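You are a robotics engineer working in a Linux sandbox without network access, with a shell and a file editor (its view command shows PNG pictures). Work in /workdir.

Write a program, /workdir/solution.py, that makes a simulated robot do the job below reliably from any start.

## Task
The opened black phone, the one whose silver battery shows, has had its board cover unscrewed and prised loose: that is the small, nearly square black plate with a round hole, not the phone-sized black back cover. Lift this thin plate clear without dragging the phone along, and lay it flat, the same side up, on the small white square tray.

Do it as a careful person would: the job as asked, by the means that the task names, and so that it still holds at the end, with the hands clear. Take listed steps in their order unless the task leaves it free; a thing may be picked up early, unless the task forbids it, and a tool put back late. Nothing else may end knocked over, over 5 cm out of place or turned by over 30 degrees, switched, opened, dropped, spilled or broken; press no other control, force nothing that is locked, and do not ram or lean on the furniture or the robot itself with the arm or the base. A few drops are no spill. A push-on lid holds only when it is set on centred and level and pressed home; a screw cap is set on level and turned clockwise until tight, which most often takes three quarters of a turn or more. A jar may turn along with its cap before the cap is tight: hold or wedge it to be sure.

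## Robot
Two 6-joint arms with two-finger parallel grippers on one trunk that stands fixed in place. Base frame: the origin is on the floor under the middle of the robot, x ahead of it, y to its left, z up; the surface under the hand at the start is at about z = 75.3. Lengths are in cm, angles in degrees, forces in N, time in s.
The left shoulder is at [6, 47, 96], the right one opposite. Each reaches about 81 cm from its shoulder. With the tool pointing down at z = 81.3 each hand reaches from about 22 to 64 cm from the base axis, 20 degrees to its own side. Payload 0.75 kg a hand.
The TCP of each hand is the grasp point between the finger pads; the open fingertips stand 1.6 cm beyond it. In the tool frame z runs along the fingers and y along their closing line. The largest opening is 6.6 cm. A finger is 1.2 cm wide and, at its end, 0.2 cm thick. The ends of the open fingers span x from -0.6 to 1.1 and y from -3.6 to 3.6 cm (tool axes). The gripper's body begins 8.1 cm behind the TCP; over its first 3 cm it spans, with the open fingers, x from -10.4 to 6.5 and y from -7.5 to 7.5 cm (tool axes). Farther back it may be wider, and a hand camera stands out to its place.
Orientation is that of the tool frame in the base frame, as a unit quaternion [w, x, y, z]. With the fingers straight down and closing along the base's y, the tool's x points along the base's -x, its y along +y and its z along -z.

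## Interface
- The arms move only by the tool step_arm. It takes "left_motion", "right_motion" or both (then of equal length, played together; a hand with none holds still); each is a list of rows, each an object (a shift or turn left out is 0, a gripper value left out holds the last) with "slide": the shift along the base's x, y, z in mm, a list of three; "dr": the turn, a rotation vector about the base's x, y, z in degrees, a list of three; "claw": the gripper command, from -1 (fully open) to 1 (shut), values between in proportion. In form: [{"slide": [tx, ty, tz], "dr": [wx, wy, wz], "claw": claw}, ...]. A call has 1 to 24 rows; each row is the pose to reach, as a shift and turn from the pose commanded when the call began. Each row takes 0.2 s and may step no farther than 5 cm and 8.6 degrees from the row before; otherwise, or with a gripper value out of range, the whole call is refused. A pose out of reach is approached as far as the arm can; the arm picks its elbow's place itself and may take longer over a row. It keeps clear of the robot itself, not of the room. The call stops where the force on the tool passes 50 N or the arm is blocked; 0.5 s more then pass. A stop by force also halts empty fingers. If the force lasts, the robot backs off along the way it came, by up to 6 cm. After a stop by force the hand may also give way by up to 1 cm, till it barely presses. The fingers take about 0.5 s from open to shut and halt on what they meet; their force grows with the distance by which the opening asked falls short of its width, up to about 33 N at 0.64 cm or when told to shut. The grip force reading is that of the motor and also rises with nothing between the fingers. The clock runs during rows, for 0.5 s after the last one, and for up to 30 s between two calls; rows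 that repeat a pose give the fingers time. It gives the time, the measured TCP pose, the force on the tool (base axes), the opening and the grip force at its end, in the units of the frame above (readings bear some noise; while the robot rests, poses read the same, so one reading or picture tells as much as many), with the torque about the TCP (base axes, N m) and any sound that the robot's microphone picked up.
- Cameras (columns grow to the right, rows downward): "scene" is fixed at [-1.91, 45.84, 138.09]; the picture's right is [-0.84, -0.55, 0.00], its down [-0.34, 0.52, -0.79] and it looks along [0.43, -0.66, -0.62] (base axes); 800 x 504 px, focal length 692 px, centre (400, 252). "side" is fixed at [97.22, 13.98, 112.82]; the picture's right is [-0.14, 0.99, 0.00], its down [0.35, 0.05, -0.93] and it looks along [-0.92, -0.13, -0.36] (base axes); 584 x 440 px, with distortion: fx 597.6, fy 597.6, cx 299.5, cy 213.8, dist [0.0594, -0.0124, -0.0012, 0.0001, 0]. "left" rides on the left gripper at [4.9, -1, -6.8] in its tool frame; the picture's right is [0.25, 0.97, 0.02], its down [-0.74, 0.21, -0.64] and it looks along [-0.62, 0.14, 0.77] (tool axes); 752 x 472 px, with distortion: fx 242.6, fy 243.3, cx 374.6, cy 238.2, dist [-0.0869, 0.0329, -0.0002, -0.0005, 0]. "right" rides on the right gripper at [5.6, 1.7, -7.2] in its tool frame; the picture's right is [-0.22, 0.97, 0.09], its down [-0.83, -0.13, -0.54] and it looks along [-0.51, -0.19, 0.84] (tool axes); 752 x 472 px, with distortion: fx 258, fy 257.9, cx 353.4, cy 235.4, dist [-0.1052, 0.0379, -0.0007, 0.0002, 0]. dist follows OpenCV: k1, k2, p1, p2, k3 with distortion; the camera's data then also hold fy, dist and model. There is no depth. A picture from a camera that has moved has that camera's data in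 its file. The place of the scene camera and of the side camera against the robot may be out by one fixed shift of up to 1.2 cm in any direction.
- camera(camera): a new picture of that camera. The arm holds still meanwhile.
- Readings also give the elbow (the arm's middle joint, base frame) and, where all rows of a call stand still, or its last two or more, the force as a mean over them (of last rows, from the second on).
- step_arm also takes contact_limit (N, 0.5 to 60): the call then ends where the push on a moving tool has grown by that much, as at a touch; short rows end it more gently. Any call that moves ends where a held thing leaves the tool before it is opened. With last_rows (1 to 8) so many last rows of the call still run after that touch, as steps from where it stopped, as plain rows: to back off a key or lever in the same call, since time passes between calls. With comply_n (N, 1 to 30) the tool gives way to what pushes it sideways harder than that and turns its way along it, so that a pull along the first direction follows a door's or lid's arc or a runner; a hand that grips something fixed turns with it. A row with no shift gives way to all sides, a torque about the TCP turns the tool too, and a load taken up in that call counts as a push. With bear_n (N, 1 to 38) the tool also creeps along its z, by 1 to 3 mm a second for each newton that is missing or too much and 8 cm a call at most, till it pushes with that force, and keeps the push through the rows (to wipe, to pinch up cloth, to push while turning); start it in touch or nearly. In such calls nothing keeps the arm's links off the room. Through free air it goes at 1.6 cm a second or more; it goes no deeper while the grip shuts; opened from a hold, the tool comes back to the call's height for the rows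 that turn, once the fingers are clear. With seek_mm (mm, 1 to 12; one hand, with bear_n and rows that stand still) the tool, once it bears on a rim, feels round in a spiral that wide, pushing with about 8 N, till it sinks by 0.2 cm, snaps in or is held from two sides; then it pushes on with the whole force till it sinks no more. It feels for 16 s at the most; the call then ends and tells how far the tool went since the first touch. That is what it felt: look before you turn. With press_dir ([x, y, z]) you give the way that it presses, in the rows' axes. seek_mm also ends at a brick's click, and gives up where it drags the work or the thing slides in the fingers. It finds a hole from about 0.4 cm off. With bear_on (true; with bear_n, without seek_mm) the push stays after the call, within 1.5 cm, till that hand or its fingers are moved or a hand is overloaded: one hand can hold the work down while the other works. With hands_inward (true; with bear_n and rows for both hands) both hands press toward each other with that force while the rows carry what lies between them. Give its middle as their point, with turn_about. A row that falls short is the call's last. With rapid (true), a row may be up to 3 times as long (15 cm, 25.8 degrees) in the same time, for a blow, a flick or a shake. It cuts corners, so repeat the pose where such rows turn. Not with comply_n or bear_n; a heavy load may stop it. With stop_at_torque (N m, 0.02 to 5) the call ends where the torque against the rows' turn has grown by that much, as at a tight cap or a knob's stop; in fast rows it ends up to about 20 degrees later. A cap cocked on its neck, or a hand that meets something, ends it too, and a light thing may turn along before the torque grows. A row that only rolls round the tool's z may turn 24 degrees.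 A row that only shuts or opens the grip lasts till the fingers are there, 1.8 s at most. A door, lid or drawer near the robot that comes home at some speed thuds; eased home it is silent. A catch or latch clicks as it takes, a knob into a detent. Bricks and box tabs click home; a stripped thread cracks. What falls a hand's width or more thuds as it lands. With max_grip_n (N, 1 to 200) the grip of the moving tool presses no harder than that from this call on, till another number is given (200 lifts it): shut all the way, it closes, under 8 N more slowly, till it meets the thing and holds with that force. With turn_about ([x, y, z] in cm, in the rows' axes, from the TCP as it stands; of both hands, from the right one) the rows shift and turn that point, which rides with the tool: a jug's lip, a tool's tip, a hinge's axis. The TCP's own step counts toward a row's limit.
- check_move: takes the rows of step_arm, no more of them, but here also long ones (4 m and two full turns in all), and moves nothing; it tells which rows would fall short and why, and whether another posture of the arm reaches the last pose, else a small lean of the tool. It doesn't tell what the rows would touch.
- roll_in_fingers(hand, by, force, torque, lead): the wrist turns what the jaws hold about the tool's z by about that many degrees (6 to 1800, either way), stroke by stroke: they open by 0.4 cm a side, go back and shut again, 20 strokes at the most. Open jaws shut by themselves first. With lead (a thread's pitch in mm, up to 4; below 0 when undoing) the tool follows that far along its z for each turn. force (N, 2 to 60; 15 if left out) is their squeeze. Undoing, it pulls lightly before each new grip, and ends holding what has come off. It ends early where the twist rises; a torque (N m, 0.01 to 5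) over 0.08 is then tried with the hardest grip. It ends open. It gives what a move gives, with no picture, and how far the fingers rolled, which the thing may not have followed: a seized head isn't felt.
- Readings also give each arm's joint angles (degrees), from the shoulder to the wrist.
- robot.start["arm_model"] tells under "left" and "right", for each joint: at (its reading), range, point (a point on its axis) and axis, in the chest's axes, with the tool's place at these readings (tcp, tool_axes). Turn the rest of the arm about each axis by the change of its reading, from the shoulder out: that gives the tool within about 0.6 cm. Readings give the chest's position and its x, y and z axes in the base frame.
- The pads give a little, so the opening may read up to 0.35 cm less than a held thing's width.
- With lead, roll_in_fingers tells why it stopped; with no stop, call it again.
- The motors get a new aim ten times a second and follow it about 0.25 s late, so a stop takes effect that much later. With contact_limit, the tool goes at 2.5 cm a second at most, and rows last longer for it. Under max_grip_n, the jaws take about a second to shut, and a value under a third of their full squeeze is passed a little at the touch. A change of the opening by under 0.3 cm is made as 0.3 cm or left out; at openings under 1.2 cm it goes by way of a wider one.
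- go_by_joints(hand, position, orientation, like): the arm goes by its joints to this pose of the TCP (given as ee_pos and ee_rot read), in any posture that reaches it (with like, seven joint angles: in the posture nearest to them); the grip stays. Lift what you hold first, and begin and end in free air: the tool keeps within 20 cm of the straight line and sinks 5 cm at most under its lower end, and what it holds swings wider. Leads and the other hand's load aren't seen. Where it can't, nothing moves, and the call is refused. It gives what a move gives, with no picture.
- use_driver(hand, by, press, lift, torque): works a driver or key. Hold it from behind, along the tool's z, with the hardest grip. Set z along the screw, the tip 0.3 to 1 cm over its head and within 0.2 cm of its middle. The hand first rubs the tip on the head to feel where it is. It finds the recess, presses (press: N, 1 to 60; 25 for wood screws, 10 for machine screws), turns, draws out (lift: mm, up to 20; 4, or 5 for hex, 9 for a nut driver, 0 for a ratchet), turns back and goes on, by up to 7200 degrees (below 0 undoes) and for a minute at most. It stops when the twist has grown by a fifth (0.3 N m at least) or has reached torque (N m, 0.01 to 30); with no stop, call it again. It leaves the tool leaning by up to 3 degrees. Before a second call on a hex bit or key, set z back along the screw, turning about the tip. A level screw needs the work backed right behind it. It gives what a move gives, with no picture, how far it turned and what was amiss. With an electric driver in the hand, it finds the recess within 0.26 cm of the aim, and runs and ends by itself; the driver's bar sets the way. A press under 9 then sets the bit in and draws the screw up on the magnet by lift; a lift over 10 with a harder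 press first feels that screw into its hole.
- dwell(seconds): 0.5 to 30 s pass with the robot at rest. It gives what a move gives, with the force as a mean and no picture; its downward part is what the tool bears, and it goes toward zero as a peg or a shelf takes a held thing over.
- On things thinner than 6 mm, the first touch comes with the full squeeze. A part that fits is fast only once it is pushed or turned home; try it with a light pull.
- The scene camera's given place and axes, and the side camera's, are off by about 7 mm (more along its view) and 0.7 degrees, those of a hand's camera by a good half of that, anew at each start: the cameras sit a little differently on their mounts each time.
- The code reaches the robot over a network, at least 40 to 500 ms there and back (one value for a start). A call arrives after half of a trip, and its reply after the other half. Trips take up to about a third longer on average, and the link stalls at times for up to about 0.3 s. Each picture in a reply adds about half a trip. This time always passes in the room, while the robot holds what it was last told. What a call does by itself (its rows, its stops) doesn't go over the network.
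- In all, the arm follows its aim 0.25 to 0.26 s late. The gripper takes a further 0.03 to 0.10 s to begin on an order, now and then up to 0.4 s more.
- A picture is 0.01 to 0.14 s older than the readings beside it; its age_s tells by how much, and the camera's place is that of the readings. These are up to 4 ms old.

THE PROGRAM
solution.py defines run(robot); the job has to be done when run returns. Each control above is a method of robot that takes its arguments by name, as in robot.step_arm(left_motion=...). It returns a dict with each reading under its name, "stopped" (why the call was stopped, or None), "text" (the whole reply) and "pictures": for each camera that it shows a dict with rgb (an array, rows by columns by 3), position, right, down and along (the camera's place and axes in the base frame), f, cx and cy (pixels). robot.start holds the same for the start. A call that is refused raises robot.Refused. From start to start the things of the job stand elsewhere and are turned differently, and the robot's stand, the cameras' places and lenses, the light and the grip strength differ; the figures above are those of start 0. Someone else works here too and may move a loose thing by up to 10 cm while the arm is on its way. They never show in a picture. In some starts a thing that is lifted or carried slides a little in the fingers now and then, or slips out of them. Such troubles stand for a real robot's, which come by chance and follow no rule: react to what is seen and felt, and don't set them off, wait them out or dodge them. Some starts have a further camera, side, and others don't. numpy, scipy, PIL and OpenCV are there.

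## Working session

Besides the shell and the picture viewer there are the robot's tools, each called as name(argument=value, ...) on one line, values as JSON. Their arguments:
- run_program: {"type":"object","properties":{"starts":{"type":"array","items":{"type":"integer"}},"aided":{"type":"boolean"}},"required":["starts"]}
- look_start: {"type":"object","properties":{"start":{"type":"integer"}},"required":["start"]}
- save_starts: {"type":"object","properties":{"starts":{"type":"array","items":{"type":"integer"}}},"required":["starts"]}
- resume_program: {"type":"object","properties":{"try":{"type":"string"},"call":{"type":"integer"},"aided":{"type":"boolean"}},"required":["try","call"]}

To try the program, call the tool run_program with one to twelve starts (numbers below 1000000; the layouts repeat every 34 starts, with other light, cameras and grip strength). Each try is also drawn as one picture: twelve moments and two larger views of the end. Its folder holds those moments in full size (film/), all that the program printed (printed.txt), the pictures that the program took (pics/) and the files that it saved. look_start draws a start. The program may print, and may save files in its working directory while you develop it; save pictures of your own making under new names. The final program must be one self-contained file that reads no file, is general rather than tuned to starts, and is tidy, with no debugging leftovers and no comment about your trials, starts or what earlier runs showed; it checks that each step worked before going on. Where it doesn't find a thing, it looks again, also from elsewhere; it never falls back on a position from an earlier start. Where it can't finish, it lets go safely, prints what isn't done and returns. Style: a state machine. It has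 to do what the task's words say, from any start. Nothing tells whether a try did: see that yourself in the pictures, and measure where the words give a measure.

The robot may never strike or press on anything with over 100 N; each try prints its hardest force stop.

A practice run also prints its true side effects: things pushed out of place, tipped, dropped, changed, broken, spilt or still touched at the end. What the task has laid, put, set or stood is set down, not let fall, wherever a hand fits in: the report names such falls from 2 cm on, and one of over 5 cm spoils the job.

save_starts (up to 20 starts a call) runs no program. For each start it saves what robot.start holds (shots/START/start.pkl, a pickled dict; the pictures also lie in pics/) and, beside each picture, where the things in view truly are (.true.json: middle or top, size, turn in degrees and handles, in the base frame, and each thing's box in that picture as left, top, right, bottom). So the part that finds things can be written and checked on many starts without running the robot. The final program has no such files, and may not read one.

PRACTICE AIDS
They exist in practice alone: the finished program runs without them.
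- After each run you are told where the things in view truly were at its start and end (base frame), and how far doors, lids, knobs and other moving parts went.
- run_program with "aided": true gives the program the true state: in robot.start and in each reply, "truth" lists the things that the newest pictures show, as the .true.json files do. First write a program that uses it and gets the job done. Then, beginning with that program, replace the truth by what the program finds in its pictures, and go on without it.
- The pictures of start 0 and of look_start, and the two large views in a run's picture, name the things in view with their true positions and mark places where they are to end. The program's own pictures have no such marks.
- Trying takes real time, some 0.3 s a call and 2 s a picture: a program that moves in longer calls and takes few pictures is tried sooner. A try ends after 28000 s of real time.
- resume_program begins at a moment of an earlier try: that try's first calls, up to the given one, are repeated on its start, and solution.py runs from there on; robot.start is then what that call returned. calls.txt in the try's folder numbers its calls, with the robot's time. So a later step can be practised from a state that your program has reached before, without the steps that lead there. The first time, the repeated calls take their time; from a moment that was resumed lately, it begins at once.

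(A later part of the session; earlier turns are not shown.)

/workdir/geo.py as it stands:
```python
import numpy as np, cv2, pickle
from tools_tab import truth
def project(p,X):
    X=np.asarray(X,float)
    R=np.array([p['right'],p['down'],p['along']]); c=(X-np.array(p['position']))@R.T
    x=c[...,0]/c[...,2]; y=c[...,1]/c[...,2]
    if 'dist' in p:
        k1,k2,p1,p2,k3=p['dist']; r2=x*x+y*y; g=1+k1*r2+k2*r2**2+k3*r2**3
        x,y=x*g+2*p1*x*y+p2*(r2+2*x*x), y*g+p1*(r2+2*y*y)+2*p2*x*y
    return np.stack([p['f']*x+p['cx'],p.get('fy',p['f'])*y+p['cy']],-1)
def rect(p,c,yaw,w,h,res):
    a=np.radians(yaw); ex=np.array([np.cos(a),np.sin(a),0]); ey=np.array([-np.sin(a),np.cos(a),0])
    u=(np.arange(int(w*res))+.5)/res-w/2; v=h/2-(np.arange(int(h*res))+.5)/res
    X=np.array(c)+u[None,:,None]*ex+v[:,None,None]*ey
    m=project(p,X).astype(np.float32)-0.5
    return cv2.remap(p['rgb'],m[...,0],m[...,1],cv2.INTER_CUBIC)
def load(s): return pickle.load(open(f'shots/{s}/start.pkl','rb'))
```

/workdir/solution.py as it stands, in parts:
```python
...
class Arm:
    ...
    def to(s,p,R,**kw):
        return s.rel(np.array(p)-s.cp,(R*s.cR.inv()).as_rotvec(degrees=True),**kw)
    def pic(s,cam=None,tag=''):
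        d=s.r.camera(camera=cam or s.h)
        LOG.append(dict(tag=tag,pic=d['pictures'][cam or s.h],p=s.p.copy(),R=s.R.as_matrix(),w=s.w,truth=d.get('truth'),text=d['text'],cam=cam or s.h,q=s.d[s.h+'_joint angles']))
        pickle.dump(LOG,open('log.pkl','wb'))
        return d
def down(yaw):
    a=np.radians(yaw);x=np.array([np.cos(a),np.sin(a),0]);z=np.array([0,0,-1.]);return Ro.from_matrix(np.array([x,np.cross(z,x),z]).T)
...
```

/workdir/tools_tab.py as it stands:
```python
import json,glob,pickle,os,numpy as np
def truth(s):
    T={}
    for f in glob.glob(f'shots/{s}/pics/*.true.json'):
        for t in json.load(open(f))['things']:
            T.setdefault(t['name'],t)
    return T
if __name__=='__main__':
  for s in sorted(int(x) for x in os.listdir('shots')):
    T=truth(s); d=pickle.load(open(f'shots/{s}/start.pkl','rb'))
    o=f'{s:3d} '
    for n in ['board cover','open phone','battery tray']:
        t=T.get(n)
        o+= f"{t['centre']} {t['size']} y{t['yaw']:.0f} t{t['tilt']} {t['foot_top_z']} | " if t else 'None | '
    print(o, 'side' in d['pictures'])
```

View /workdir/runs/003_start0/film.png

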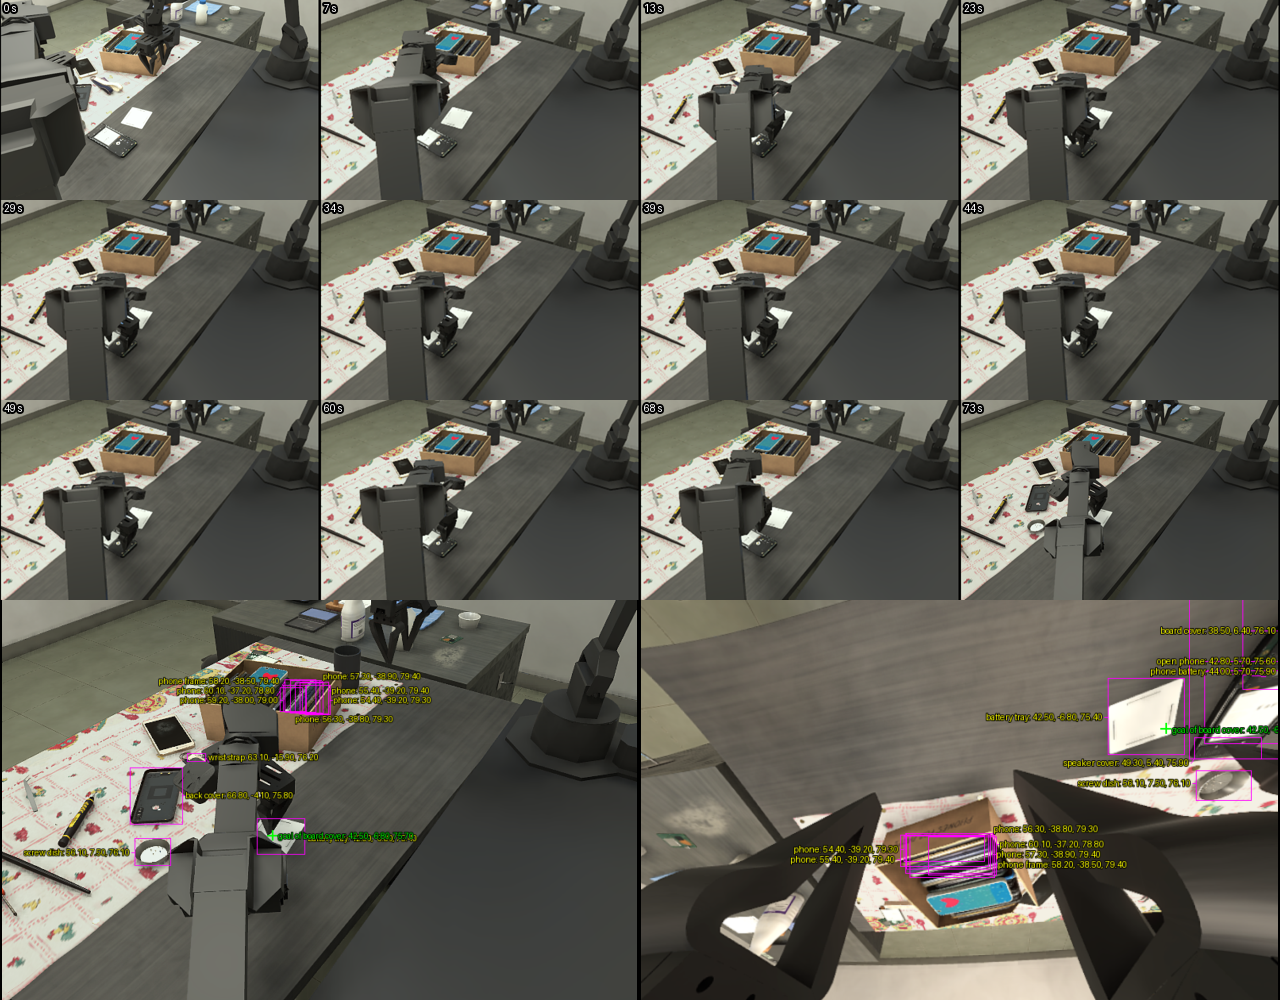

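```bash
cd /workdir && python3 -c "
from geo import *
def need(sh,c,u,lim=58.5):
    for t in range(0,80):
        for sg in (1,-1):
            a=np.radians(t); w=np.array([c[0],c[1],76.0])+21.6*np.array([sg*u[0]*np.sin(a),sg*u[1]*np.sin(a),np.cos(a)])
            if np.linalg.norm(w-sh)<lim: return t
    return 99
for s in range(34):
    T=truth(s);c=T['board cover'];t=T['battery tray'];o=f'{s:2d} '
    for n,sh in (('R',np.array([6,-47,96])),('L',np.array([6,47,96]))):
        a=np.radians(c['yaw']);b=np.radians(t['yaw']+90)
        r=(t['centre']-sh)[:2];r=r/np.linalg.norm(r)
        o+=f\"{n} cov {np.linalg.norm((c['centre']-sh)[:2]):5.1f} tilt {need(sh,c['centre'],(np.cos(a),np.sin(a))):2d} tray {np.linalg.norm((t['centre']-sh)[:2]):5.1f} free {need(sh,t['centre'],r):2d} aligned {need(sh,t['centre'],(np.cos(b),np.sin(b))):2d} | \"
    print(o)
L=pickle.load(open('runs/003_start0/log.pkl','rb'))
ims=[L[i]['pic']['rgb'] for i in (0,1,2,4,10,14)]
cv2.imwrite('v/r.png',np.vstack([np.hstack(ims[i:i+2]) for i in (0,2,4)])[...,::-1])
"
```

```text
 0 R cov  62.5 tilt 13 tray  54.3 free  0 aligned  0 | L cov  52.0 tilt  0 tray  65.0 free 18 aligned 20 | 
 1 R cov  66.1 tilt 25 tray  49.3 free  0 aligned  0 | L cov  40.6 tilt  0 tray  56.5 free  0 aligned  0 | 
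 2 R cov  62.2 tilt 12 tray  43.6 free  0 aligned  0 | L cov  50.7 tilt  0 tray  66.8 free 23 aligned 29 | 
 3 R cov  66.5 tilt 25 tray  45.6 free  0 aligned  0 | L cov  51.6 tilt  0 tray  66.9 free 23 aligned 99 | 
 4 R cov  62.3 tilt 12 tray  45.8 free  0 aligned  0 | L cov  44.3 tilt  0 tray  64.7 free 17 aligned 99 | 
 5 R cov  63.6 tilt 16 tray  50.7 free  0 aligned  0 | L cov  47.9 tilt  0 tray  70.3 free 34 aligned 99 | 
 6 R cov  65.6 tilt 22 tray  53.2 free  0 aligned  0 | L cov  39.8 tilt  0 tray  57.1 free  0 aligned  0 | 
 7 R cov  69.6 tilt 38 tray  50.7 free  0 aligned  0 | L cov  41.0 tilt  0 tray  75.0 free 52 aligned 99 | 
 8 R cov  66.3 tilt 27 tray  43.9 free  0 aligned  0 | L cov  46.5 tilt  0 tray  62.7 free 12 aligned 99 | 
 9 R cov  65.7 tilt 22 tray  53.0 free  0 aligned  0 | L cov  40.6 tilt  0 tray  51.2 free  0 aligned  0 | 
10 R cov  63.9 tilt 16 tray  44.0 free  0 aligned  0 | L cov  41.4 tilt  0 tray  62.1 free 10 aligned 13 | 
11 R cov  55.8 tilt  0 tray  35.9 free  0 aligned  0 | L cov  50.9 tilt  0 tray  82.1 free 99 aligned 99 | 
12 R cov  65.2 tilt 20 tray  43.5 free  0 aligned  0 | L cov  42.9 tilt  0 tray  62.5 free 11 aligned 99 | 
13 R cov  59.6 tilt  4 tray  43.9 free  0 aligned  0 | L cov  48.2 tilt  0 tray  74.7 free 50 aligned 99 | 
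14 R cov  62.8 tilt 14 tray  52.5 free  0 aligned  0 | L cov  57.5 tilt  0 tray  65.5 free 19 aligned 20 | 
15 R cov  58.3 tilt  0 tray  42.0 free  0 aligned  0 | L cov  52.1 tilt  0 tray  71.6 free 38 aligned 99 | 
16 R cov  53.2 tilt  0 tray  39.7 free  0 aligned  0 | L cov 113.6 tilt 99 tray 126.3 free 99 aligned 99 | 
17 R cov  67.1 tilt 27 tray  45.5 free  0 aligned  0 | L cov  43.3 tilt  0 tray  71.5 free 38 aligned 40 | 
18 R cov  67.5 tilt 29 tray  44.2 free  0 aligned  0 | L cov  42.8 tilt  0 tray  61.8 free  9 aligned 10 | 
19 R cov  64.4 tilt 19 tray  49.2 free  0 aligned  0 | L cov  46.4 tilt  0 tray  56.3 free  0 aligned  0 | 
20 R cov  64.5 tilt 18 tray  35.8 free  0 aligned  0 | L cov  43.1 tilt  0 tray  65.6 free 20 aligned 22 | 
21 R cov  67.4 tilt 29 tray  50.6 free  0 aligned  0 | L cov  52.1 tilt  0 tray  75.6 free 55 aligned 99 | 
22 R cov  62.2 tilt 11 tray  55.6 free  0 aligned  0 | L cov  44.8 tilt  0 tray  57.4 free  0 aligned  0 | 
23 R cov  54.6 tilt  0 tray  29.3 free  0 aligned  0 | L cov  51.0 tilt  0 tray  81.8 free 99 aligned 99 | 
24 R cov  61.1 tilt  8 tray  51.3 free  0 aligned  0 | L cov  49.8 tilt  0 tray  67.3 free 25 aligned 99 | 
25 R cov  66.4 tilt 27 tray  50.8 free  0 aligned  0 | L cov  55.9 tilt  0 tray  60.4 free  6 aligned 99 | 
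26 R cov  60.3 tilt  6 tray  39.7 free  0 aligned  0 | L cov  46.2 tilt  0 tray  62.2 free 10 aligned 24 | 
27 R cov  59.0 tilt  2 tray  36.0 free  0 aligned  0 | L cov  46.3 tilt  0 tray  79.1 free 99 aligned 99 | 
28 R cov  60.5 tilt  6 tray  41.3 free  0 aligned  0 | L cov  44.9 tilt  0 tray  60.5 free  6 aligned 99 | 
29 R cov  59.2 tilt  3 tray  41.8 free  0 aligned  0 | L cov  49.5 tilt  0 tray  59.4 free  3 aligned  6 | 
30 R cov  61.2 tilt  9 tray  46.1 free  0 aligned  0 | L cov  52.2 tilt  0 tray  59.0 free  2 aligned  3 | 
31 R cov  68.8 tilt 37 tray  51.6 free  0 aligned  0 | L cov  56.3 tilt  0 tray  70.8 free 35 aligned 37 | 
32 R cov  57.8 tilt  0 tray  45.4 free  0 aligned  0 | L cov  50.9 tilt  0 tray  60.2 free  5 aligned  6 | 
33 R cov  66.4 tilt 26 tray  46.0 free  0 aligned  0 | L cov  52.1 tilt  0 tray  62.6 free 12 aligned 12 | 
```

View /workdir/v/r.png

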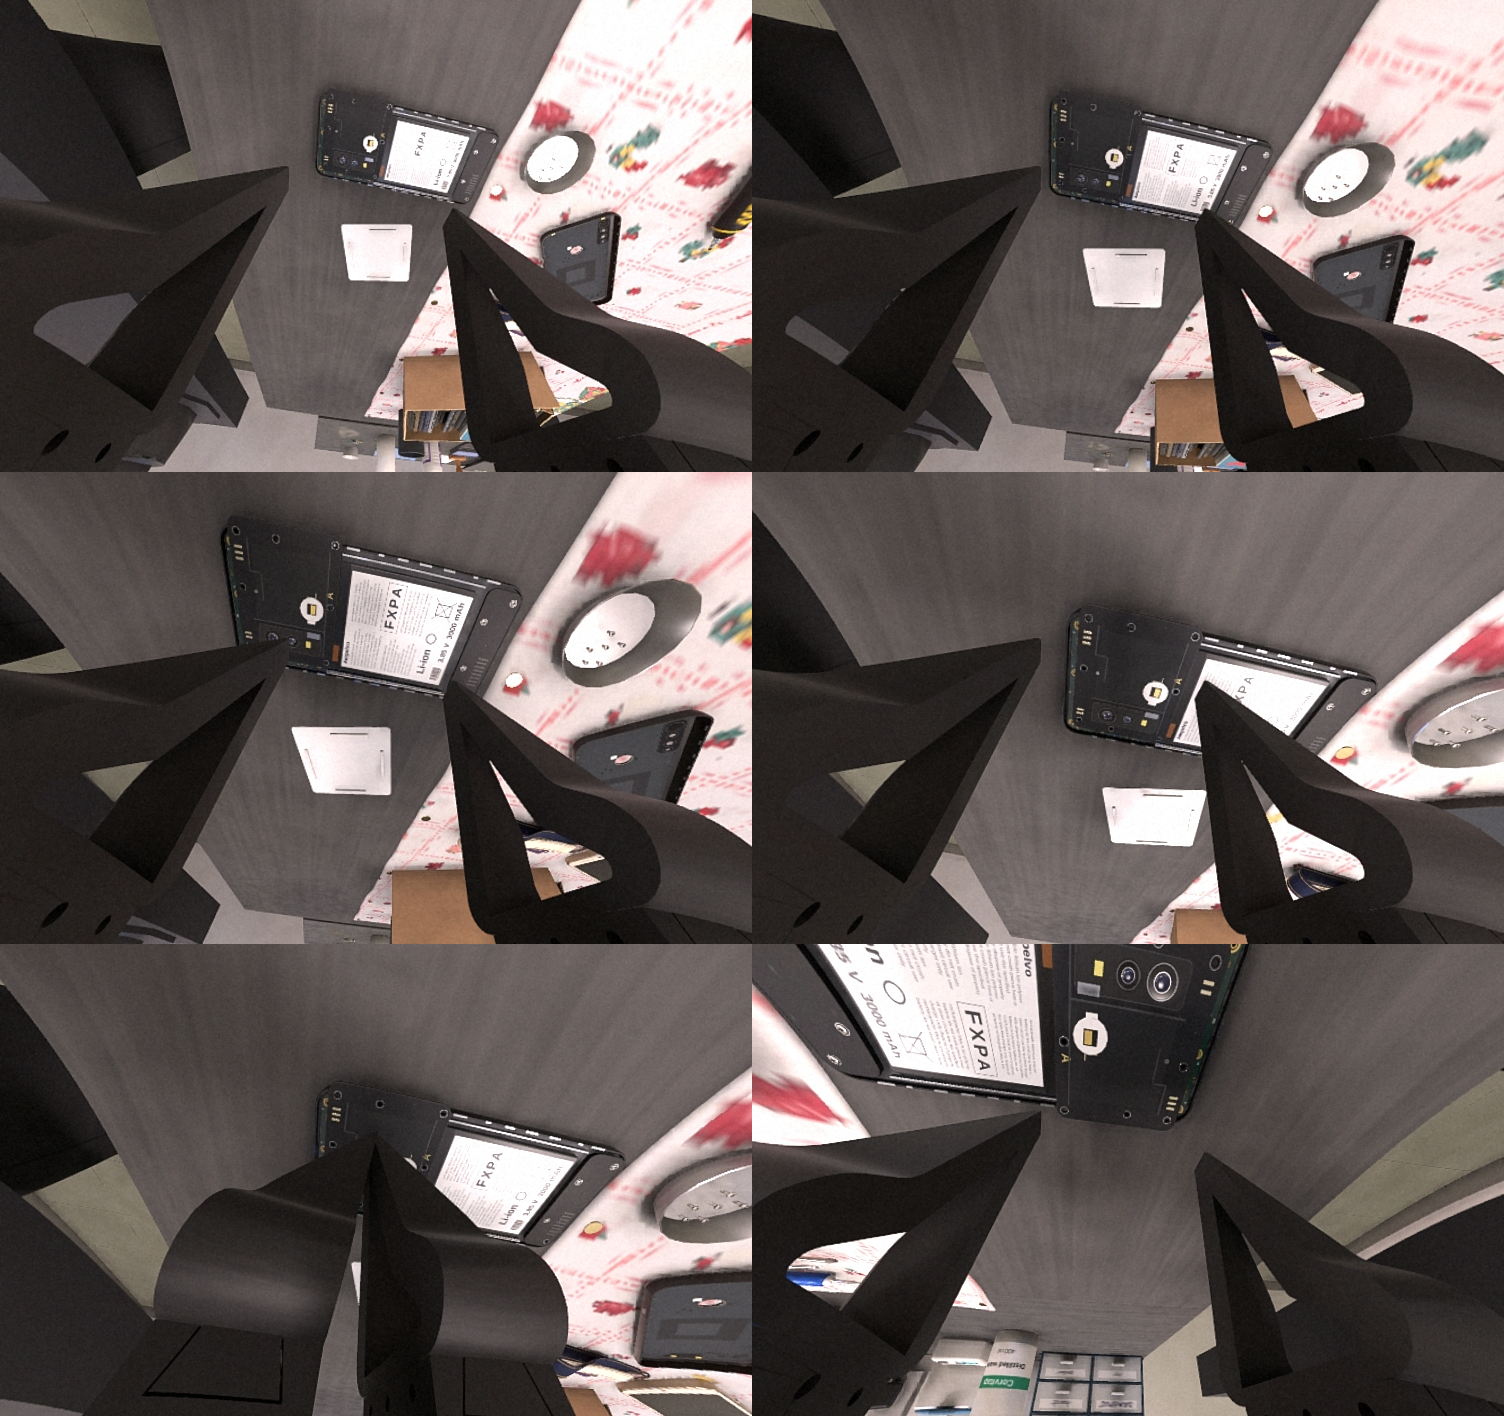

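```bash
cd /workdir && cat >> devlib.txt <<'E'
def lean(yaw,a):
    # a>0: camera side (+x) goes up
    return down(yaw)*Ro.from_rotvec([0,a,0],degrees=True)
class Kin:
    def __init__(s,start,h):
        m=start['arm_model'][h];ix=[0,1,3,4,5,6]
        C=np.array(start['chest axes']).T;o=np.array(start['chest position'])
        s.q0=np.array(m['at'])[ix];s.P=np.array(m['point'])[ix]@C.T+o;s.A=np.array(m['axis'])[ix]@C.T
        s.A/=np.linalg.norm(s.A,axis=1)[:,None]
        s.t=C@m['tcp']+o;s.R=Ro.from_matrix(C@np.array(m['tool_axes']).T).as_matrix();s.rng=np.array(m['range'])[ix]
    def fk(s,q):
        Rs=Ro.from_rotvec(s.A*np.radians(q-s.q0)[:,None]).as_matrix();R=np.eye(3);t=np.zeros(3);A=[];P=[]
        for i in range(6):
            A.append(R@s.A[i]);P.append(R@s.P[i]+t)
            t=t+R@(s.P[i]-Rs[i]@s.P[i]);R=R@Rs[i]
        p=R@s.t+t;A=np.array(A);P=np.array(P)
        return p,R@s.R,np.vstack([np.cross(A,p-P).T,A.T])
    def ik(s,p,R,q):
        q=np.array(q,float)
        for i in range(60):
            pp,RR,J=s.fk(q);e=np.r_[p-pp,20*Ro.from_matrix(R@RR.T).as_rotvec()];J=J*np.array([1,1,1,20,20,20])[:,None]
            if np.linalg.norm(e)<1e-4:break
            d=np.degrees(np.linalg.solve(J.T@J+0.01*np.eye(6),J.T@e));q+=d*min(1,15/np.abs(d).max())
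        return q
def jq(a): return np.array(a.d[a.h+'_joint angles'])[[0,1,3,4,5,6]]
E
cp devlib.txt solution.py; cat >> solution.py <<'E'
def run(robot):
    T={t['name']:t for t in robot.start['truth']}
    c=np.array(T['board cover']['centre']);yaw=T['board cover']['yaw']
    L=Arm(robot,'left');R=Arm(robot,'right')
    R.to([35,-35,100],R.cR)
    for y,a,dp in [(yaw,25,(0,0,7)),(yaw,25,(0,-2,5.5)),(yaw,25,(4,-3,6)),(yaw,20,(8,-3,6)),(yaw,0,(4,-5,5)),(yaw,0,(0,-4,5)),(yaw,-20,(0,-4,5)),(yaw,-20,(4,-5,5)),(yaw+45,0,(4,-4,5)),(yaw+90,0,(4,0,5)),(yaw+90,0,(9,0,6)),(yaw+90,-20,(4,0,5)),(yaw+135,0,(5,3,5)),(yaw+179,0,(0,4,5)),(yaw+179,0,(4,5,5)),(yaw+179,20,(4,3,6)),(yaw+179,20,(0,2,6)),(yaw+179,-20,(0,4,5))]:
        L.to(c+dp,lean(y,a),hold=2);L.pic()
    L.to([35,30,98],down(180))
    K=Kin(robot.start,'right')
    R.to(c+[0,-10,12],lean(yaw+180,-20))
    R.to(c+[0,0,6],lean(yaw+180,-30),hold=2);R.pic()
    J=[]
    qc=K.ik(R.cp,R.cR.as_matrix(),jq(R))
    for j,st in enumerate([0.2,0.2,0.3,0.4,0.4,0.4]):
        for sg in [-1]*6+[1]*9+[-1]*3:
            qc=qc+np.eye(6)[j]*sg*st
            p,Rm,_=K.fk(qc);R.to(p,Ro.from_matrix(Rm),hold=2)
            q=K.ik(R.p,R.R.as_matrix(),jq(R));Jm=K.fk(q)[2]
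            tau=Jm.T@np.r_[np.array(R.d['right_mean force'])/100,R.T]
            print('J',j,qc,q,jq(R),qc-q,tau);J.append((j,qc.copy(),q,tau))
            if len(J)%3==0:R.pic(tag=j)
    pickle.dump(J,open('J.pkl','wb'))
E
```

```text
(no output)
```

run_program(starts=[17], aided=true)

```text
start 17: the program ran to its end; ended at 244 s after 185 calls; force stops 0; side effects: none; picture: runs/004_start17/film.png
truly, at the start (base frame, cm): board cover middle [34.0, 14.0, 76.5], turned 91.0 degrees; battery tray middle [39.5, -16.2, 75.8], turned -169.0 degrees; phone middle [52.3, -26.6, 79.7], turned 141.0 degrees; phone middle [53.2, -27.1, 79.8], turned 141.0 degrees; phone middle [54.3, -27.0, 79.8], turned 141.0 degrees; phone middle [55.2, -27.4, 79.8], turned 141.0 degrees; phone frame middle [56.2, -27.5, 79.8], turned 141.0 degrees; phone middle [57.5, -27.3, 79.4], turned 141.0 degrees; phone middle [59.2, -27.5, 79.9], turned 141.0 degrees; phone middle [58.6, -26.8, 79.3], turned 141.0 degrees; phone screen middle [59.8, -27.5, 79.8], turned 139.0 degrees; phone middle [60.4, -28.0, 79.7], turned 141.0 degrees; phone middle [61.8, -26.7, 79.8], turned 141.0 degrees; open phone middle [38.4, 13.5, 76.0], turned 91.0 degrees; phone battery middle [39.6, 13.6, 76.3], turned 91.0 degrees; phone middle [62.6, -28.2, 79.8], turned 141.0 degrees
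truly, at the end (base frame, cm): board cover middle [34.0, 14.0, 76.5], turned 91.0 degrees; battery tray middle [39.5, -16.2, 75.8], turned -169.0 degrees; open phone middle [38.4, 13.5, 76.0], turned 91.0 degrees; phone battery middle [39.6, 13.6, 76.3], turned 91.0 degrees; speaker cover screw middle [44.3, 15.2, 76.3], turned 91.0 degrees; speaker cover middle [44.9, 13.6, 76.3], turned 91.0 degrees; speaker cover screw middle [45.4, 16.5, 76.3], turned 91.0 degrees; board cover screw middle [53.1, 16.9, 76.4], turned 137.0 degrees; screw dish middle [53.4, 16.8, 76.5], turned 137.0 degrees; back cover middle [62.9, 5.1, 76.2], turned -140.0 degrees; wrist strap middle [60.9, -4.7, 76.4], its own corners [[67.2, -7.3, 76.0], [67.7, -5.2, 76.0], [67.7, -5.2, 75.9], [67.2, -7.3, 75.9]], 61% lying open; wrist strap middle [59.9, -6.9, 76.6], its own corners [[67.1, -8.0, 76.5], [67.1, -6.0, 76.5], [67.1, -6.0, 76.3], [67.1, -8.0, 76.3]], 54% lying open; key tag middle [61.8, -7.5, 75.9], turned to -0.3 degrees (shut -85.0, open 85.0); orange screwdriver middle [60.9, 32.9, 76.4], turned -168.0 degrees; bottle cap middle [50.1, 62.2, 89.3], turned 91.0 degrees; long brush middle [65.3, 29.6, 76.3], turned 10.0 degrees
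truly, parts that move: key tag turns from -85 (shut) to 85 (open) degrees: -0.3 at the start, -0.3 to -0.3 on the way, -0.3 at the end
t 233.4 cmd [34.  14.  82.5] p [33.87 13.67 81.81] err [-0.13 -0.33 -0.69] [-0.33  1.23  0.67] F [-0.7 -1.5  0.3] [ 0.04 -0.04  0.01] w 6.6 0.0 None
J 5 [ 61.08  59.84  41.94  18.15  53.09 -37.7 ] [ 60.67  60.25  42.38  19.7   53.53 -39.17] [ 60.7  60.2  42.5  19.6  53.5 -39.2] [ 0.42 -0.41 -0.44 -1.54 -0.44  1.47] [ 0.23 -0.34 -0.01  0.04  0.14 -0.03]
r t 235.5 cmd [34.  14.  82.5] p [33.87 13.67 81.81] err [-0.13 -0.33 -0.69] [-0.26  1.17  0.8 ] F [-1.3 -0.8  0.5] [ 0.04 -0.08  0.02] w 6.6 0.1 None
J 5 [ 61.08  59.84  41.94  18.15  53.09 -37.3 ] [ 60.65  60.21  42.48  19.78  53.44 -38.99] [ 60.7  60.2  42.5  19.6  53.5 -38.8] [ 0.43 -0.37 -0.54 -1.62 -0.35  1.69] [ 0.08 -0.41 -0.13 -0.02  0.03 -0.06]
r t 237.1 cmd [34.  14.  82.5] p [33.87 13.67 81.81] err [-0.13 -0.33 -0.69] [-0.41  1.3   0.57] F [-0.9 -0.7  0.8] [ 0.06 -0.07  0.02] w 6.6 0.1 None
J 5 [ 61.08  59.84  41.94  18.15  53.09 -36.9 ] [ 60.68  60.32  42.21  19.61  53.69 -38.16] [ 60.7  60.2  42.5  19.6  53.5 -38.3] [ 0.41 -0.48 -0.27 -1.45 -0.6   1.26] [ 0.12 -0.53 -0.15  0.01  0.07 -0.05]
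r t 238.6 cmd [34.  14.  82.5] p [33.87 13.67 81.81] err [-0.13 -0.33 -0.69] [-0.4   1.14  0.76] F [-0.7 -0.6  0.5] [ 0.02 -0.07 -0.02] w 6.6 0.1 None
J 5 [ 61.08  59.84  41.94  18.15  53.09 -36.5 ] [ 60.69  60.29  42.27  19.57  53.63 -37.98] [ 60.7  60.2  42.5  19.6  53.5 -38. ] [ 0.39 -0.45 -0.33 -1.42 -0.54  1.48] [ 0.23 -0.48 -0.15  0.03  0.06 -0.02]
r t 240.6 cmd [34.  14.  82.5] p [33.87 13.67 81.81] err [-0.13 -0.33 -0.69] [-0.41  1.34  0.41] F [-0.2 -0.7  1.2] [ 0.06 -0.09  0.03] w 6.6 0.0 None
J 5 [ 61.08  59.84  41.94  18.15  53.09 -36.9 ] [ 60.69  60.29  42.27  19.57  53.63 -37.98] [ 60.7  60.2  42.5  19.6  53.5 -38. ] [ 0.39 -0.45 -0.33 -1.42 -0.54  1.08] [ 0.33 -0.66 -0.21  0.04  0.08 -0.07]
r t 242.2 cmd [34.  14.  82.5] p [33.85 13.65 81.68] err [-0.15 -0.35 -0.82] [-0.34  1.42  0.2 ] F [ 9.8 18.2  1.2] [-0.43  0.2   0.18] w 6.6 0.1 None
J 5 [ 61.08  59.84  41.94  18.15  53.09 -37.3 ] [ 60.7   60.22  42.7   19.68  53.21 -38.31] [ 60.7  60.2  42.8  19.7  53.2 -38.3] [ 0.39 -0.38 -0.76 -1.52 -0.12  1.01] [-0.89 -3.63 -5.06  0.27 -3.28 -0.04]
r t 243.8 cmd [34.  14.  82.5] p [33.88 13.58 81.63] err [-0.12 -0.42 -0.87] [-0.51  1.53  0.17] F [ -9.8 -15.8  -1.1] [ 0.39 -0.17 -0.17] w 6.6 0.0 None
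J 5 [ 61.08  59.84  41.94  18.15  53.09 -37.7 ] [ 60.64  60.28  42.63  19.66  53.42 -38.66] [ 60.7  60.2  42.8  19.5  53.3 -38.5] [ 0.45 -0.44 -0.69 -1.5  -0.33  0.96] [ 0.88  2.16  3.71 -0.1   2.62  0.05]
```

```bash
cd /workdir; python3 -c "import matplotlib; print(matplotlib.__version__)"; python3 -c "
import re,numpy as np
np.set_printoptions(precision=2,suppress=True,linewidth=200,floatmode='fixed',sign=' ')
L=open('runs/004_start17/printed.txt').read().split('\n')
k=0
for i,l in enumerate(L):
    if l.startswith('J'):
        a=[np.array(x.split(),float) for x in re.findall(r'\[([^\]]*)\]',l)]
        b=[np.array(x.split(),float) for x in re.findall(r'\[([^\]]*)\]',L[i-1])]
        j=int(l[2])
        if j<5 : print(j,'%6.2f'%a[0][j],' '.join('%.1f'%x for x in a[2]),'|',' '.join('%.2f'%x for x in b[1]),'|',' '.join('%.0f'%x for x in b[4]),L[i-1].split()[2])
"
```

```text
0  60.88 60.5 59.8 42.3 19.5 53.9 -39.0 | 34.07 13.61 82.27 | -19 -30 2 61.5
0  60.68 60.4 59.8 42.3 19.6 53.7 -39.0 | 34.19 13.63 82.32 | -5 -8 4 63.0
0  60.48 60.2 59.8 42.3 19.5 53.6 -38.9 | 34.47 13.54 82.32 | 8 11 4 64.5
0  60.28 60.1 59.8 42.3 19.5 53.6 -38.9 | 34.60 13.46 82.32 | -5 -7 3 66.6
0  60.08 59.8 59.8 42.3 19.5 53.6 -39.1 | 34.92 13.30 82.32 | 1 3 2 68.1
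0  59.88 59.6 59.8 42.6 19.8 53.2 -39.1 | 35.11 13.23 82.19 | 6 10 4 69.7
0  60.08 59.6 59.8 42.9 19.6 53.0 -39.0 | 35.13 13.15 82.02 | -3 -9 1 71.7
0  60.28 59.7 59.9 42.9 19.5 53.0 -38.9 | 34.97 13.21 82.02 | 2 2 2 73.3
0  60.48 59.9 59.9 42.9 19.9 53.0 -39.2 | 34.73 13.35 82.05 | 3 5 2 74.8
0  60.68 60.1 59.9 43.0 19.9 53.1 -39.2 | 34.50 13.38 81.92 | 10 17 3 76.7
0  60.88 60.3 59.9 43.0 19.8 53.0 -38.9 | 34.27 13.50 81.88 | 4 6 2 78.2
0  61.08 60.5 59.8 42.2 19.5 53.9 -38.7 | 34.08 13.62 82.31 | -17 -32 2 79.8
0  61.28 60.8 59.9 42.2 19.5 53.9 -38.5 | 33.85 13.74 82.30 | -8 -16 3 81.8
0  61.48 60.8 59.9 42.2 19.8 53.9 -38.9 | 33.75 13.80 82.32 | -12 -20 1 83.3
0  61.68 61.0 59.9 42.2 19.8 53.9 -38.9 | 33.54 13.90 82.34 | -4 -9 4 84.8
0  61.48 61.0 59.9 42.2 19.8 53.9 -39.0 | 33.53 13.91 82.35 | 2 4 4 86.8
0  61.28 61.0 59.9 42.2 19.6 53.9 -38.7 | 33.59 13.86 82.32 | -2 -4 3 88.4
0  61.08 60.8 59.8 42.2 19.6 53.9 -38.7 | 33.77 13.80 82.31 | -12 -18 2 89.8
1  59.64 60.8 59.9 42.3 19.7 53.5 -39.1 | 33.83 13.84 82.30 | 8 14 3 91.8
1  59.44 60.8 59.9 42.3 19.7 53.4 -39.1 | 33.83 13.84 82.30 | -0 3 1 93.3
1  59.24 60.8 59.9 42.3 19.7 53.5 -39.1 | 33.83 13.83 82.30 | -2 -2 0 94.8
1  59.04 60.8 59.9 42.3 19.6 53.5 -38.8 | 33.85 13.81 82.29 | 11 17 0 97.0
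1  58.84 60.8 59.9 42.3 19.6 53.5 -38.7 | 33.86 13.80 82.28 | 5 8 -2 98.5
1  58.64 60.8 59.9 42.3 19.7 53.5 -38.9 | 33.84 13.81 82.29 | 5 10 -1 99.9
1  58.84 60.8 59.9 43.0 19.8 52.9 -39.2 | 33.79 13.73 81.91 | 14 25 -2 102.0
1  59.04 60.8 59.8 42.6 19.8 53.7 -39.1 | 33.75 13.69 82.10 | -11 -19 -2 103.5
1  59.24 60.8 59.9 42.6 19.8 53.6 -39.1 | 33.77 13.73 82.11 | 5 9 1 105.0
1  59.44 60.8 59.9 42.6 19.8 53.5 -39.1 | 33.76 13.75 82.12 | 1 1 2 107.2
1  59.64 60.8 59.9 42.8 19.8 53.0 -39.1 | 33.84 13.80 82.05 | 9 16 1 108.8
1  59.84 60.8 59.9 42.8 19.6 53.3 -39.1 | 33.81 13.67 81.98 | -16 -27 1 110.3
1  60.04 60.8 59.9 42.8 19.6 53.3 -39.1 | 33.82 13.69 81.99 | 0 1 3 112.3
1  60.24 60.8 59.9 42.8 19.4 53.4 -38.5 | 33.81 13.62 81.84 | -18 -31 2 113.8
1  60.44 60.8 60.2 42.8 19.4 53.4 -38.5 | 33.77 13.58 81.63 | -6 -12 4 115.3
1  60.24 60.8 60.2 42.8 19.4 53.4 -38.5 | 33.78 13.58 81.63 | -9 -15 1 117.4
1  60.04 60.8 60.2 42.7 19.4 53.4 -38.6 | 33.79 13.61 81.68 | -3 -6 3 118.9
1  59.84 60.8 60.2 42.7 19.4 53.4 -38.6 | 33.79 13.60 81.68 | -12 -21 1 120.3
2  41.64 60.8 60.1 42.0 19.4 53.9 -38.6 | 33.87 13.78 82.14 | -16 -28 1 122.5
2  41.34 60.8 60.1 41.5 19.4 53.9 -38.6 | 33.97 13.96 82.48 | -16 -30 1 124.2
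2  41.04 60.8 60.1 41.5 19.4 53.9 -38.6 | 33.97 13.96 82.48 | -9 -17 2 125.7
2  40.74 60.8 60.1 41.0 19.4 54.1 -38.6 | 34.03 14.09 82.82 | -6 -10 3 127.8
2  40.44 60.8 60.1 40.8 19.4 54.0 -38.7 | 34.07 14.15 82.96 | -10 -17 2 129.3
2  40.14 60.8 60.1 40.1 19.4 54.2 -38.7 | 34.18 14.33 83.41 | -8 -12 3 130.9
2  40.44 60.8 60.1 40.8 19.5 53.6 -39.0 | 34.16 14.30 83.03 | 9 15 3 132.9
2  40.74 60.8 60.1 41.8 19.7 52.9 -39.1 | 34.05 14.11 82.39 | 7 12 1 134.4
2  41.04 60.8 60.1 41.9 19.9 53.0 -39.3 | 33.98 14.07 82.35 | 9 16 1 135.9
2  41.34 60.8 60.2 42.2 19.5 53.0 -38.8 | 33.95 13.92 82.11 | 4 6 1 138.0
2  41.64 60.8 60.2 42.4 19.5 53.1 -38.9 | 33.92 13.82 81.96 | -4 -8 -0 139.4
2  41.94 60.8 60.2 42.7 19.6 53.3 -38.9 | 33.82 13.71 81.74 | -13 -20 1 141.0
2  42.24 60.8 60.2 42.8 19.5 53.6 -38.9 | 33.76 13.57 81.64 | -13 -23 -0 143.1
2  42.54 60.8 60.2 42.7 19.5 53.6 -38.9 | 33.77 13.58 81.64 | 5 8 3 144.6
2  42.84 60.8 60.2 43.3 19.5 53.4 -38.8 | 33.64 13.39 81.23 | 8 15 2 146.1
2  42.54 60.8 60.2 43.4 19.5 53.3 -38.8 | 33.66 13.39 81.20 | -7 -12 -0 148.2
2  42.24 60.8 60.1 42.6 19.5 53.9 -38.7 | 33.72 13.54 81.68 | -16 -28 0 149.7
2  41.94 60.8 60.2 42.3 19.5 53.9 -38.9 | 33.77 13.64 81.88 | 2 3 3 151.2
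3  17.75 60.7 60.1 42.4 19.5 53.9 -38.9 | 33.86 13.61 81.89 | -10 -16 1 153.3
3  17.35 60.7 60.1 42.3 19.2 53.9 -38.9 | 33.93 13.60 81.92 | -6 -10 1 154.7
3  16.95 60.7 60.2 42.2 18.7 53.9 -39.0 | 34.04 13.51 81.88 | -3 -5 1 156.3
3  16.55 60.7 60.2 42.2 18.4 53.9 -39.0 | 34.12 13.50 81.85 | -3 -4 1 158.4
3  16.15 60.7 60.2 42.2 18.2 53.9 -39.0 | 34.17 13.47 81.83 | 6 10 2 159.9
3  15.75 60.7 60.2 42.2 17.8 53.9 -39.1 | 34.24 13.38 81.78 | 6 9 4 161.4
3  16.15 60.7 60.2 42.2 17.7 53.9 -39.1 | 34.25 13.37 81.77 | -3 -4 1 163.5
3  16.55 60.7 60.1 42.6 17.7 53.6 -38.7 | 34.25 13.33 81.61 | -16 -27 -0 165.0
3  16.95 60.7 60.2 42.6 18.4 53.6 -38.8 | 34.10 13.42 81.66 | -7 -13 1 166.5
3  17.35 60.7 60.2 42.7 19.0 53.2 -39.2 | 34.02 13.58 81.67 | 10 17 2 168.5
3  17.75 60.7 60.2 42.7 19.0 53.2 -38.6 | 34.01 13.57 81.67 | -10 -18 1 169.9
3  18.15 60.7 60.2 42.7 19.7 53.2 -38.8 | 33.86 13.65 81.74 | 3 6 2 171.5
3  18.55 60.7 60.2 42.7 19.7 53.2 -38.8 | 33.86 13.65 81.74 | -7 -13 1 173.6
3  18.95 60.7 60.2 42.7 20.4 53.2 -38.9 | 33.71 13.77 81.80 | -8 -13 -0 175.1
3  19.35 60.7 60.1 42.3 20.4 53.8 -38.8 | 33.69 13.81 82.05 | -16 -29 1 176.6
3  18.95 60.7 60.2 42.2 20.5 53.8 -38.8 | 33.67 13.83 82.06 | -3 -6 2 178.8
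3  18.55 60.7 60.2 42.2 20.2 53.8 -38.8 | 33.73 13.79 82.03 | 4 7 3 180.3
3  18.15 60.7 60.2 42.2 19.7 53.8 -38.8 | 33.85 13.71 82.00 | 4 6 4 181.8
4  52.69 60.7 60.1 42.3 19.7 53.7 -38.8 | 33.85 13.71 82.00 | -7 -13 2 184.0
4  52.29 60.7 60.2 42.2 19.7 53.2 -39.0 | 33.99 13.87 82.07 | -2 -4 3 185.5
4  51.89 60.7 60.1 42.3 19.6 52.9 -38.7 | 34.06 13.89 82.08 | -6 -12 2 186.9
4  51.49 60.7 60.2 42.2 19.6 52.5 -38.8 | 34.15 14.01 82.14 | 1 2 2 189.0
4  51.09 60.7 60.2 42.2 19.5 51.6 -38.8 | 34.34 14.20 82.26 | 7 10 3 190.6
4  50.69 60.7 60.2 42.2 19.5 51.4 -38.9 | 34.39 14.25 82.30 | -2 -3 2 192.2
4  51.09 60.7 60.2 42.2 19.7 51.4 -39.0 | 34.34 14.28 82.30 | 5 9 2 194.3
4  51.49 60.7 60.1 42.3 19.7 52.0 -39.0 | 34.23 14.10 82.18 | -11 -18 -0 195.8
4  51.89 60.7 60.2 43.1 19.7 51.7 -39.0 | 34.11 13.89 81.60 | 10 19 -0 197.3
4  52.29 60.7 60.2 43.2 19.7 52.0 -39.0 | 34.02 13.77 81.58 | -6 -10 -1 199.4
4  52.69 60.7 60.2 43.2 19.7 52.3 -39.0 | 33.96 13.70 81.53 | -5 -7 -0 201.0
4  53.09 60.7 60.2 43.1 19.8 52.7 -39.0 | 33.85 13.65 81.50 | 4 5 -0 202.7
4  53.49 60.7 60.2 42.9 19.4 53.4 -38.6 | 33.85 13.50 81.56 | -4 -8 -1 204.8
4  53.89 60.7 60.2 42.9 19.7 54.0 -39.0 | 33.66 13.42 81.54 | -7 -12 1 206.3
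4  54.29 60.7 60.2 42.6 19.4 54.7 -38.7 | 33.65 13.30 81.61 | -6 -13 0 207.8
4  53.89 60.7 60.2 42.6 19.4 54.7 -38.7 | 33.65 13.30 81.61 | -7 -12 2 210.0
4  53.49 60.7 60.2 42.6 19.7 54.0 -39.1 | 33.72 13.51 81.73 | -12 -19 2 211.5
4  53.09 60.7 60.2 42.6 19.6 54.0 -38.7 | 33.75 13.49 81.72 | -14 -24 1 213.0Traceback (most recent call last):
  File "<string>", line 1, in <module>
    import matplotlib; print(matplotlib.__version__)
    ^^^^^^^^^^^^^^^^^
ModuleNotFoundError: No module named 'matplotlib'
```

```bash
cd /workdir && python3 -c "
from geo import *
L=pickle.load(open('runs/004_start17/log.pkl','rb'))
ims=[cv2.resize(L[i]['pic']['rgb'],(376,236),interpolation=cv2.INTER_AREA) for i in range(20)]
for i,m in enumerate(ims): cv2.putText(m,str(i),(5,20),0,.7,(255,0,0),2)
cv2.imwrite('v/r.png',np.vstack([np.hstack(ims[i:i+4]) for i in range(0,20,4)])[...,::-1])
"
```

```text
(no output)
```

View /workdir/v/r.png

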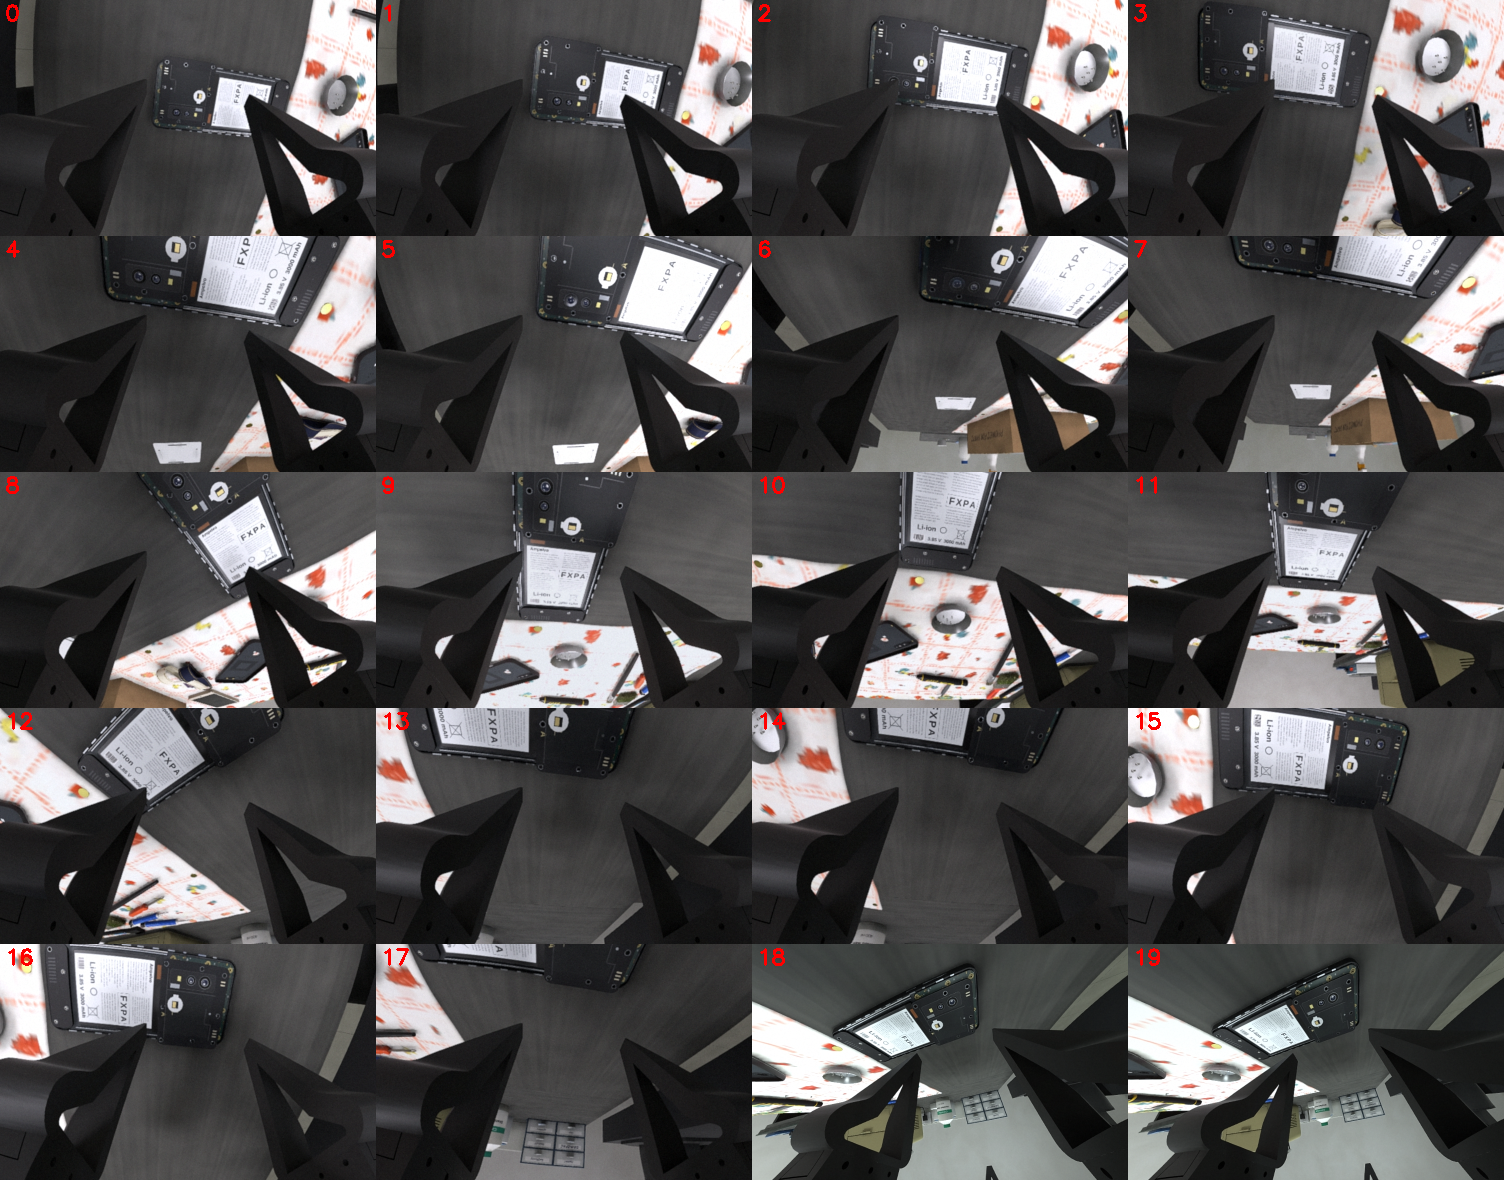

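```bash
cd /workdir && cat > ba.py <<'E'
from geo import *
from scipy.spatial.transform import Rotation as Ro
from scipy.optimize import least_squares
L=pickle.load(open('runs/004_start17/log.pkl','rb'))[:19]
T=truth(17);c=np.array(T['board cover']['centre']);yaw=T['board cover']['yaw']
RO=Ro.from_euler('z',yaw,degrees=True).as_matrix()
RES=50;X0,X1,Y0,Y1=-5,4.5,-12.6,4
def K(p): return np.array([[p['f'],0,p['cx']-.5],[0,p['fy'],p['cy']-.5],[0,0,1]])
def proj(p,pose,X):
    return cv2.projectPoints(np.ascontiguousarray(X.reshape(-1,3)),pose[:3],pose[3:],K(p),np.array(p['dist']))[0].reshape(X.shape[:-1]+(2,))
def fproj(p,pose,X):
    q=dict(p);R=Ro.from_rotvec(pose[:3]).as_matrix();q['right'],q['down'],q['along']=R;q['position']=-R.T@pose[3:]
    return project(q,X)-.5
u=X0+(np.arange(int((X1-X0)*RES)))/RES;v=Y1-(np.arange(int((Y1-Y0)*RES)))/RES
G=np.stack(np.broadcast_arrays(u[None],v[:,None],0.),-1)
def R_(p,pose,z=0):
    m=fproj(p,pose,G+[0,0,z]).astype(np.float32);return cv2.remap(p['rgb'],m[...,0],m[...,1],cv2.INTER_CUBIC)
def xy(px): return np.stack([X0+px[:,0]/RES,Y1-px[:,1]/RES,0*px[:,0]],-1)
if __name__=='__main__':
    poses=[]
    for l in L:
        p=l['pic'];R=np.array([p['right'],p['down'],p['along']]);poses.append(np.r_[Ro.from_matrix(R@RO).as_rotvec(),R@(c-p['position'])])
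    g=lambda im:(np.sqrt(cv2.cvtColor(im,cv2.COLOR_RGB2GRAY)/255)*255).astype(np.uint8)
    sift=cv2.SIFT_create(contrastThreshold=0.02)
    ref=15
    r=g(R_(L[ref]['pic'],poses[ref]));k0,d0=sift.detectAndCompute(r,None)
    for it in range(2):
      for i,l in enumerate(L):
        im=g(R_(l['pic'],poses[i]));k,d=sift.detectAndCompute(im,None)
        ms=[m for m,n in cv2.BFMatcher().knnMatch(d0,d,k=2) if m.distance<.8*n.distance]
        A=xy(np.array([k0[m.queryIdx].pt for m in ms]));B=proj(l['pic'],poses[i],xy(np.array([k[m.trainIdx].pt for m in ms])))
        ok,rv,tv,inl=cv2.solvePnPRansac(A,B,K(l['pic']),np.array(l['pic']['dist']),poses[i][:3].copy(),poses[i][3:].copy(),True,2000,3)
        if ok: poses[i]=np.r_[rv.ravel(),tv.ravel()]
    cv2.imwrite('v/r.png',np.hstack([R_(L[i]['pic'],poses[i]) for i in (15,2,5,16)])[...,::-1])
    pickle.dump(poses,open('poses0.pkl','wb'))
E
python3 ba.py
```

```text
Traceback (most recent call last):
  File "/workdir/ba.py", line 30, in <module>
    ms=[m for m,n in cv2.BFMatcher().knnMatch(d0,d,k=2) if m.distance<.8*n.distance]
                     ~~~~~~~~~~~~~~~~~~~~~~~~^^^^^^^^^^
cv2.error: OpenCV(4.12.0) /io/opencv/modules/features2d/src/matchers.cpp:761: error: (-215:Assertion failed) _queryDescriptors.type() == trainDescType in function 'knnMatchImpl'
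```

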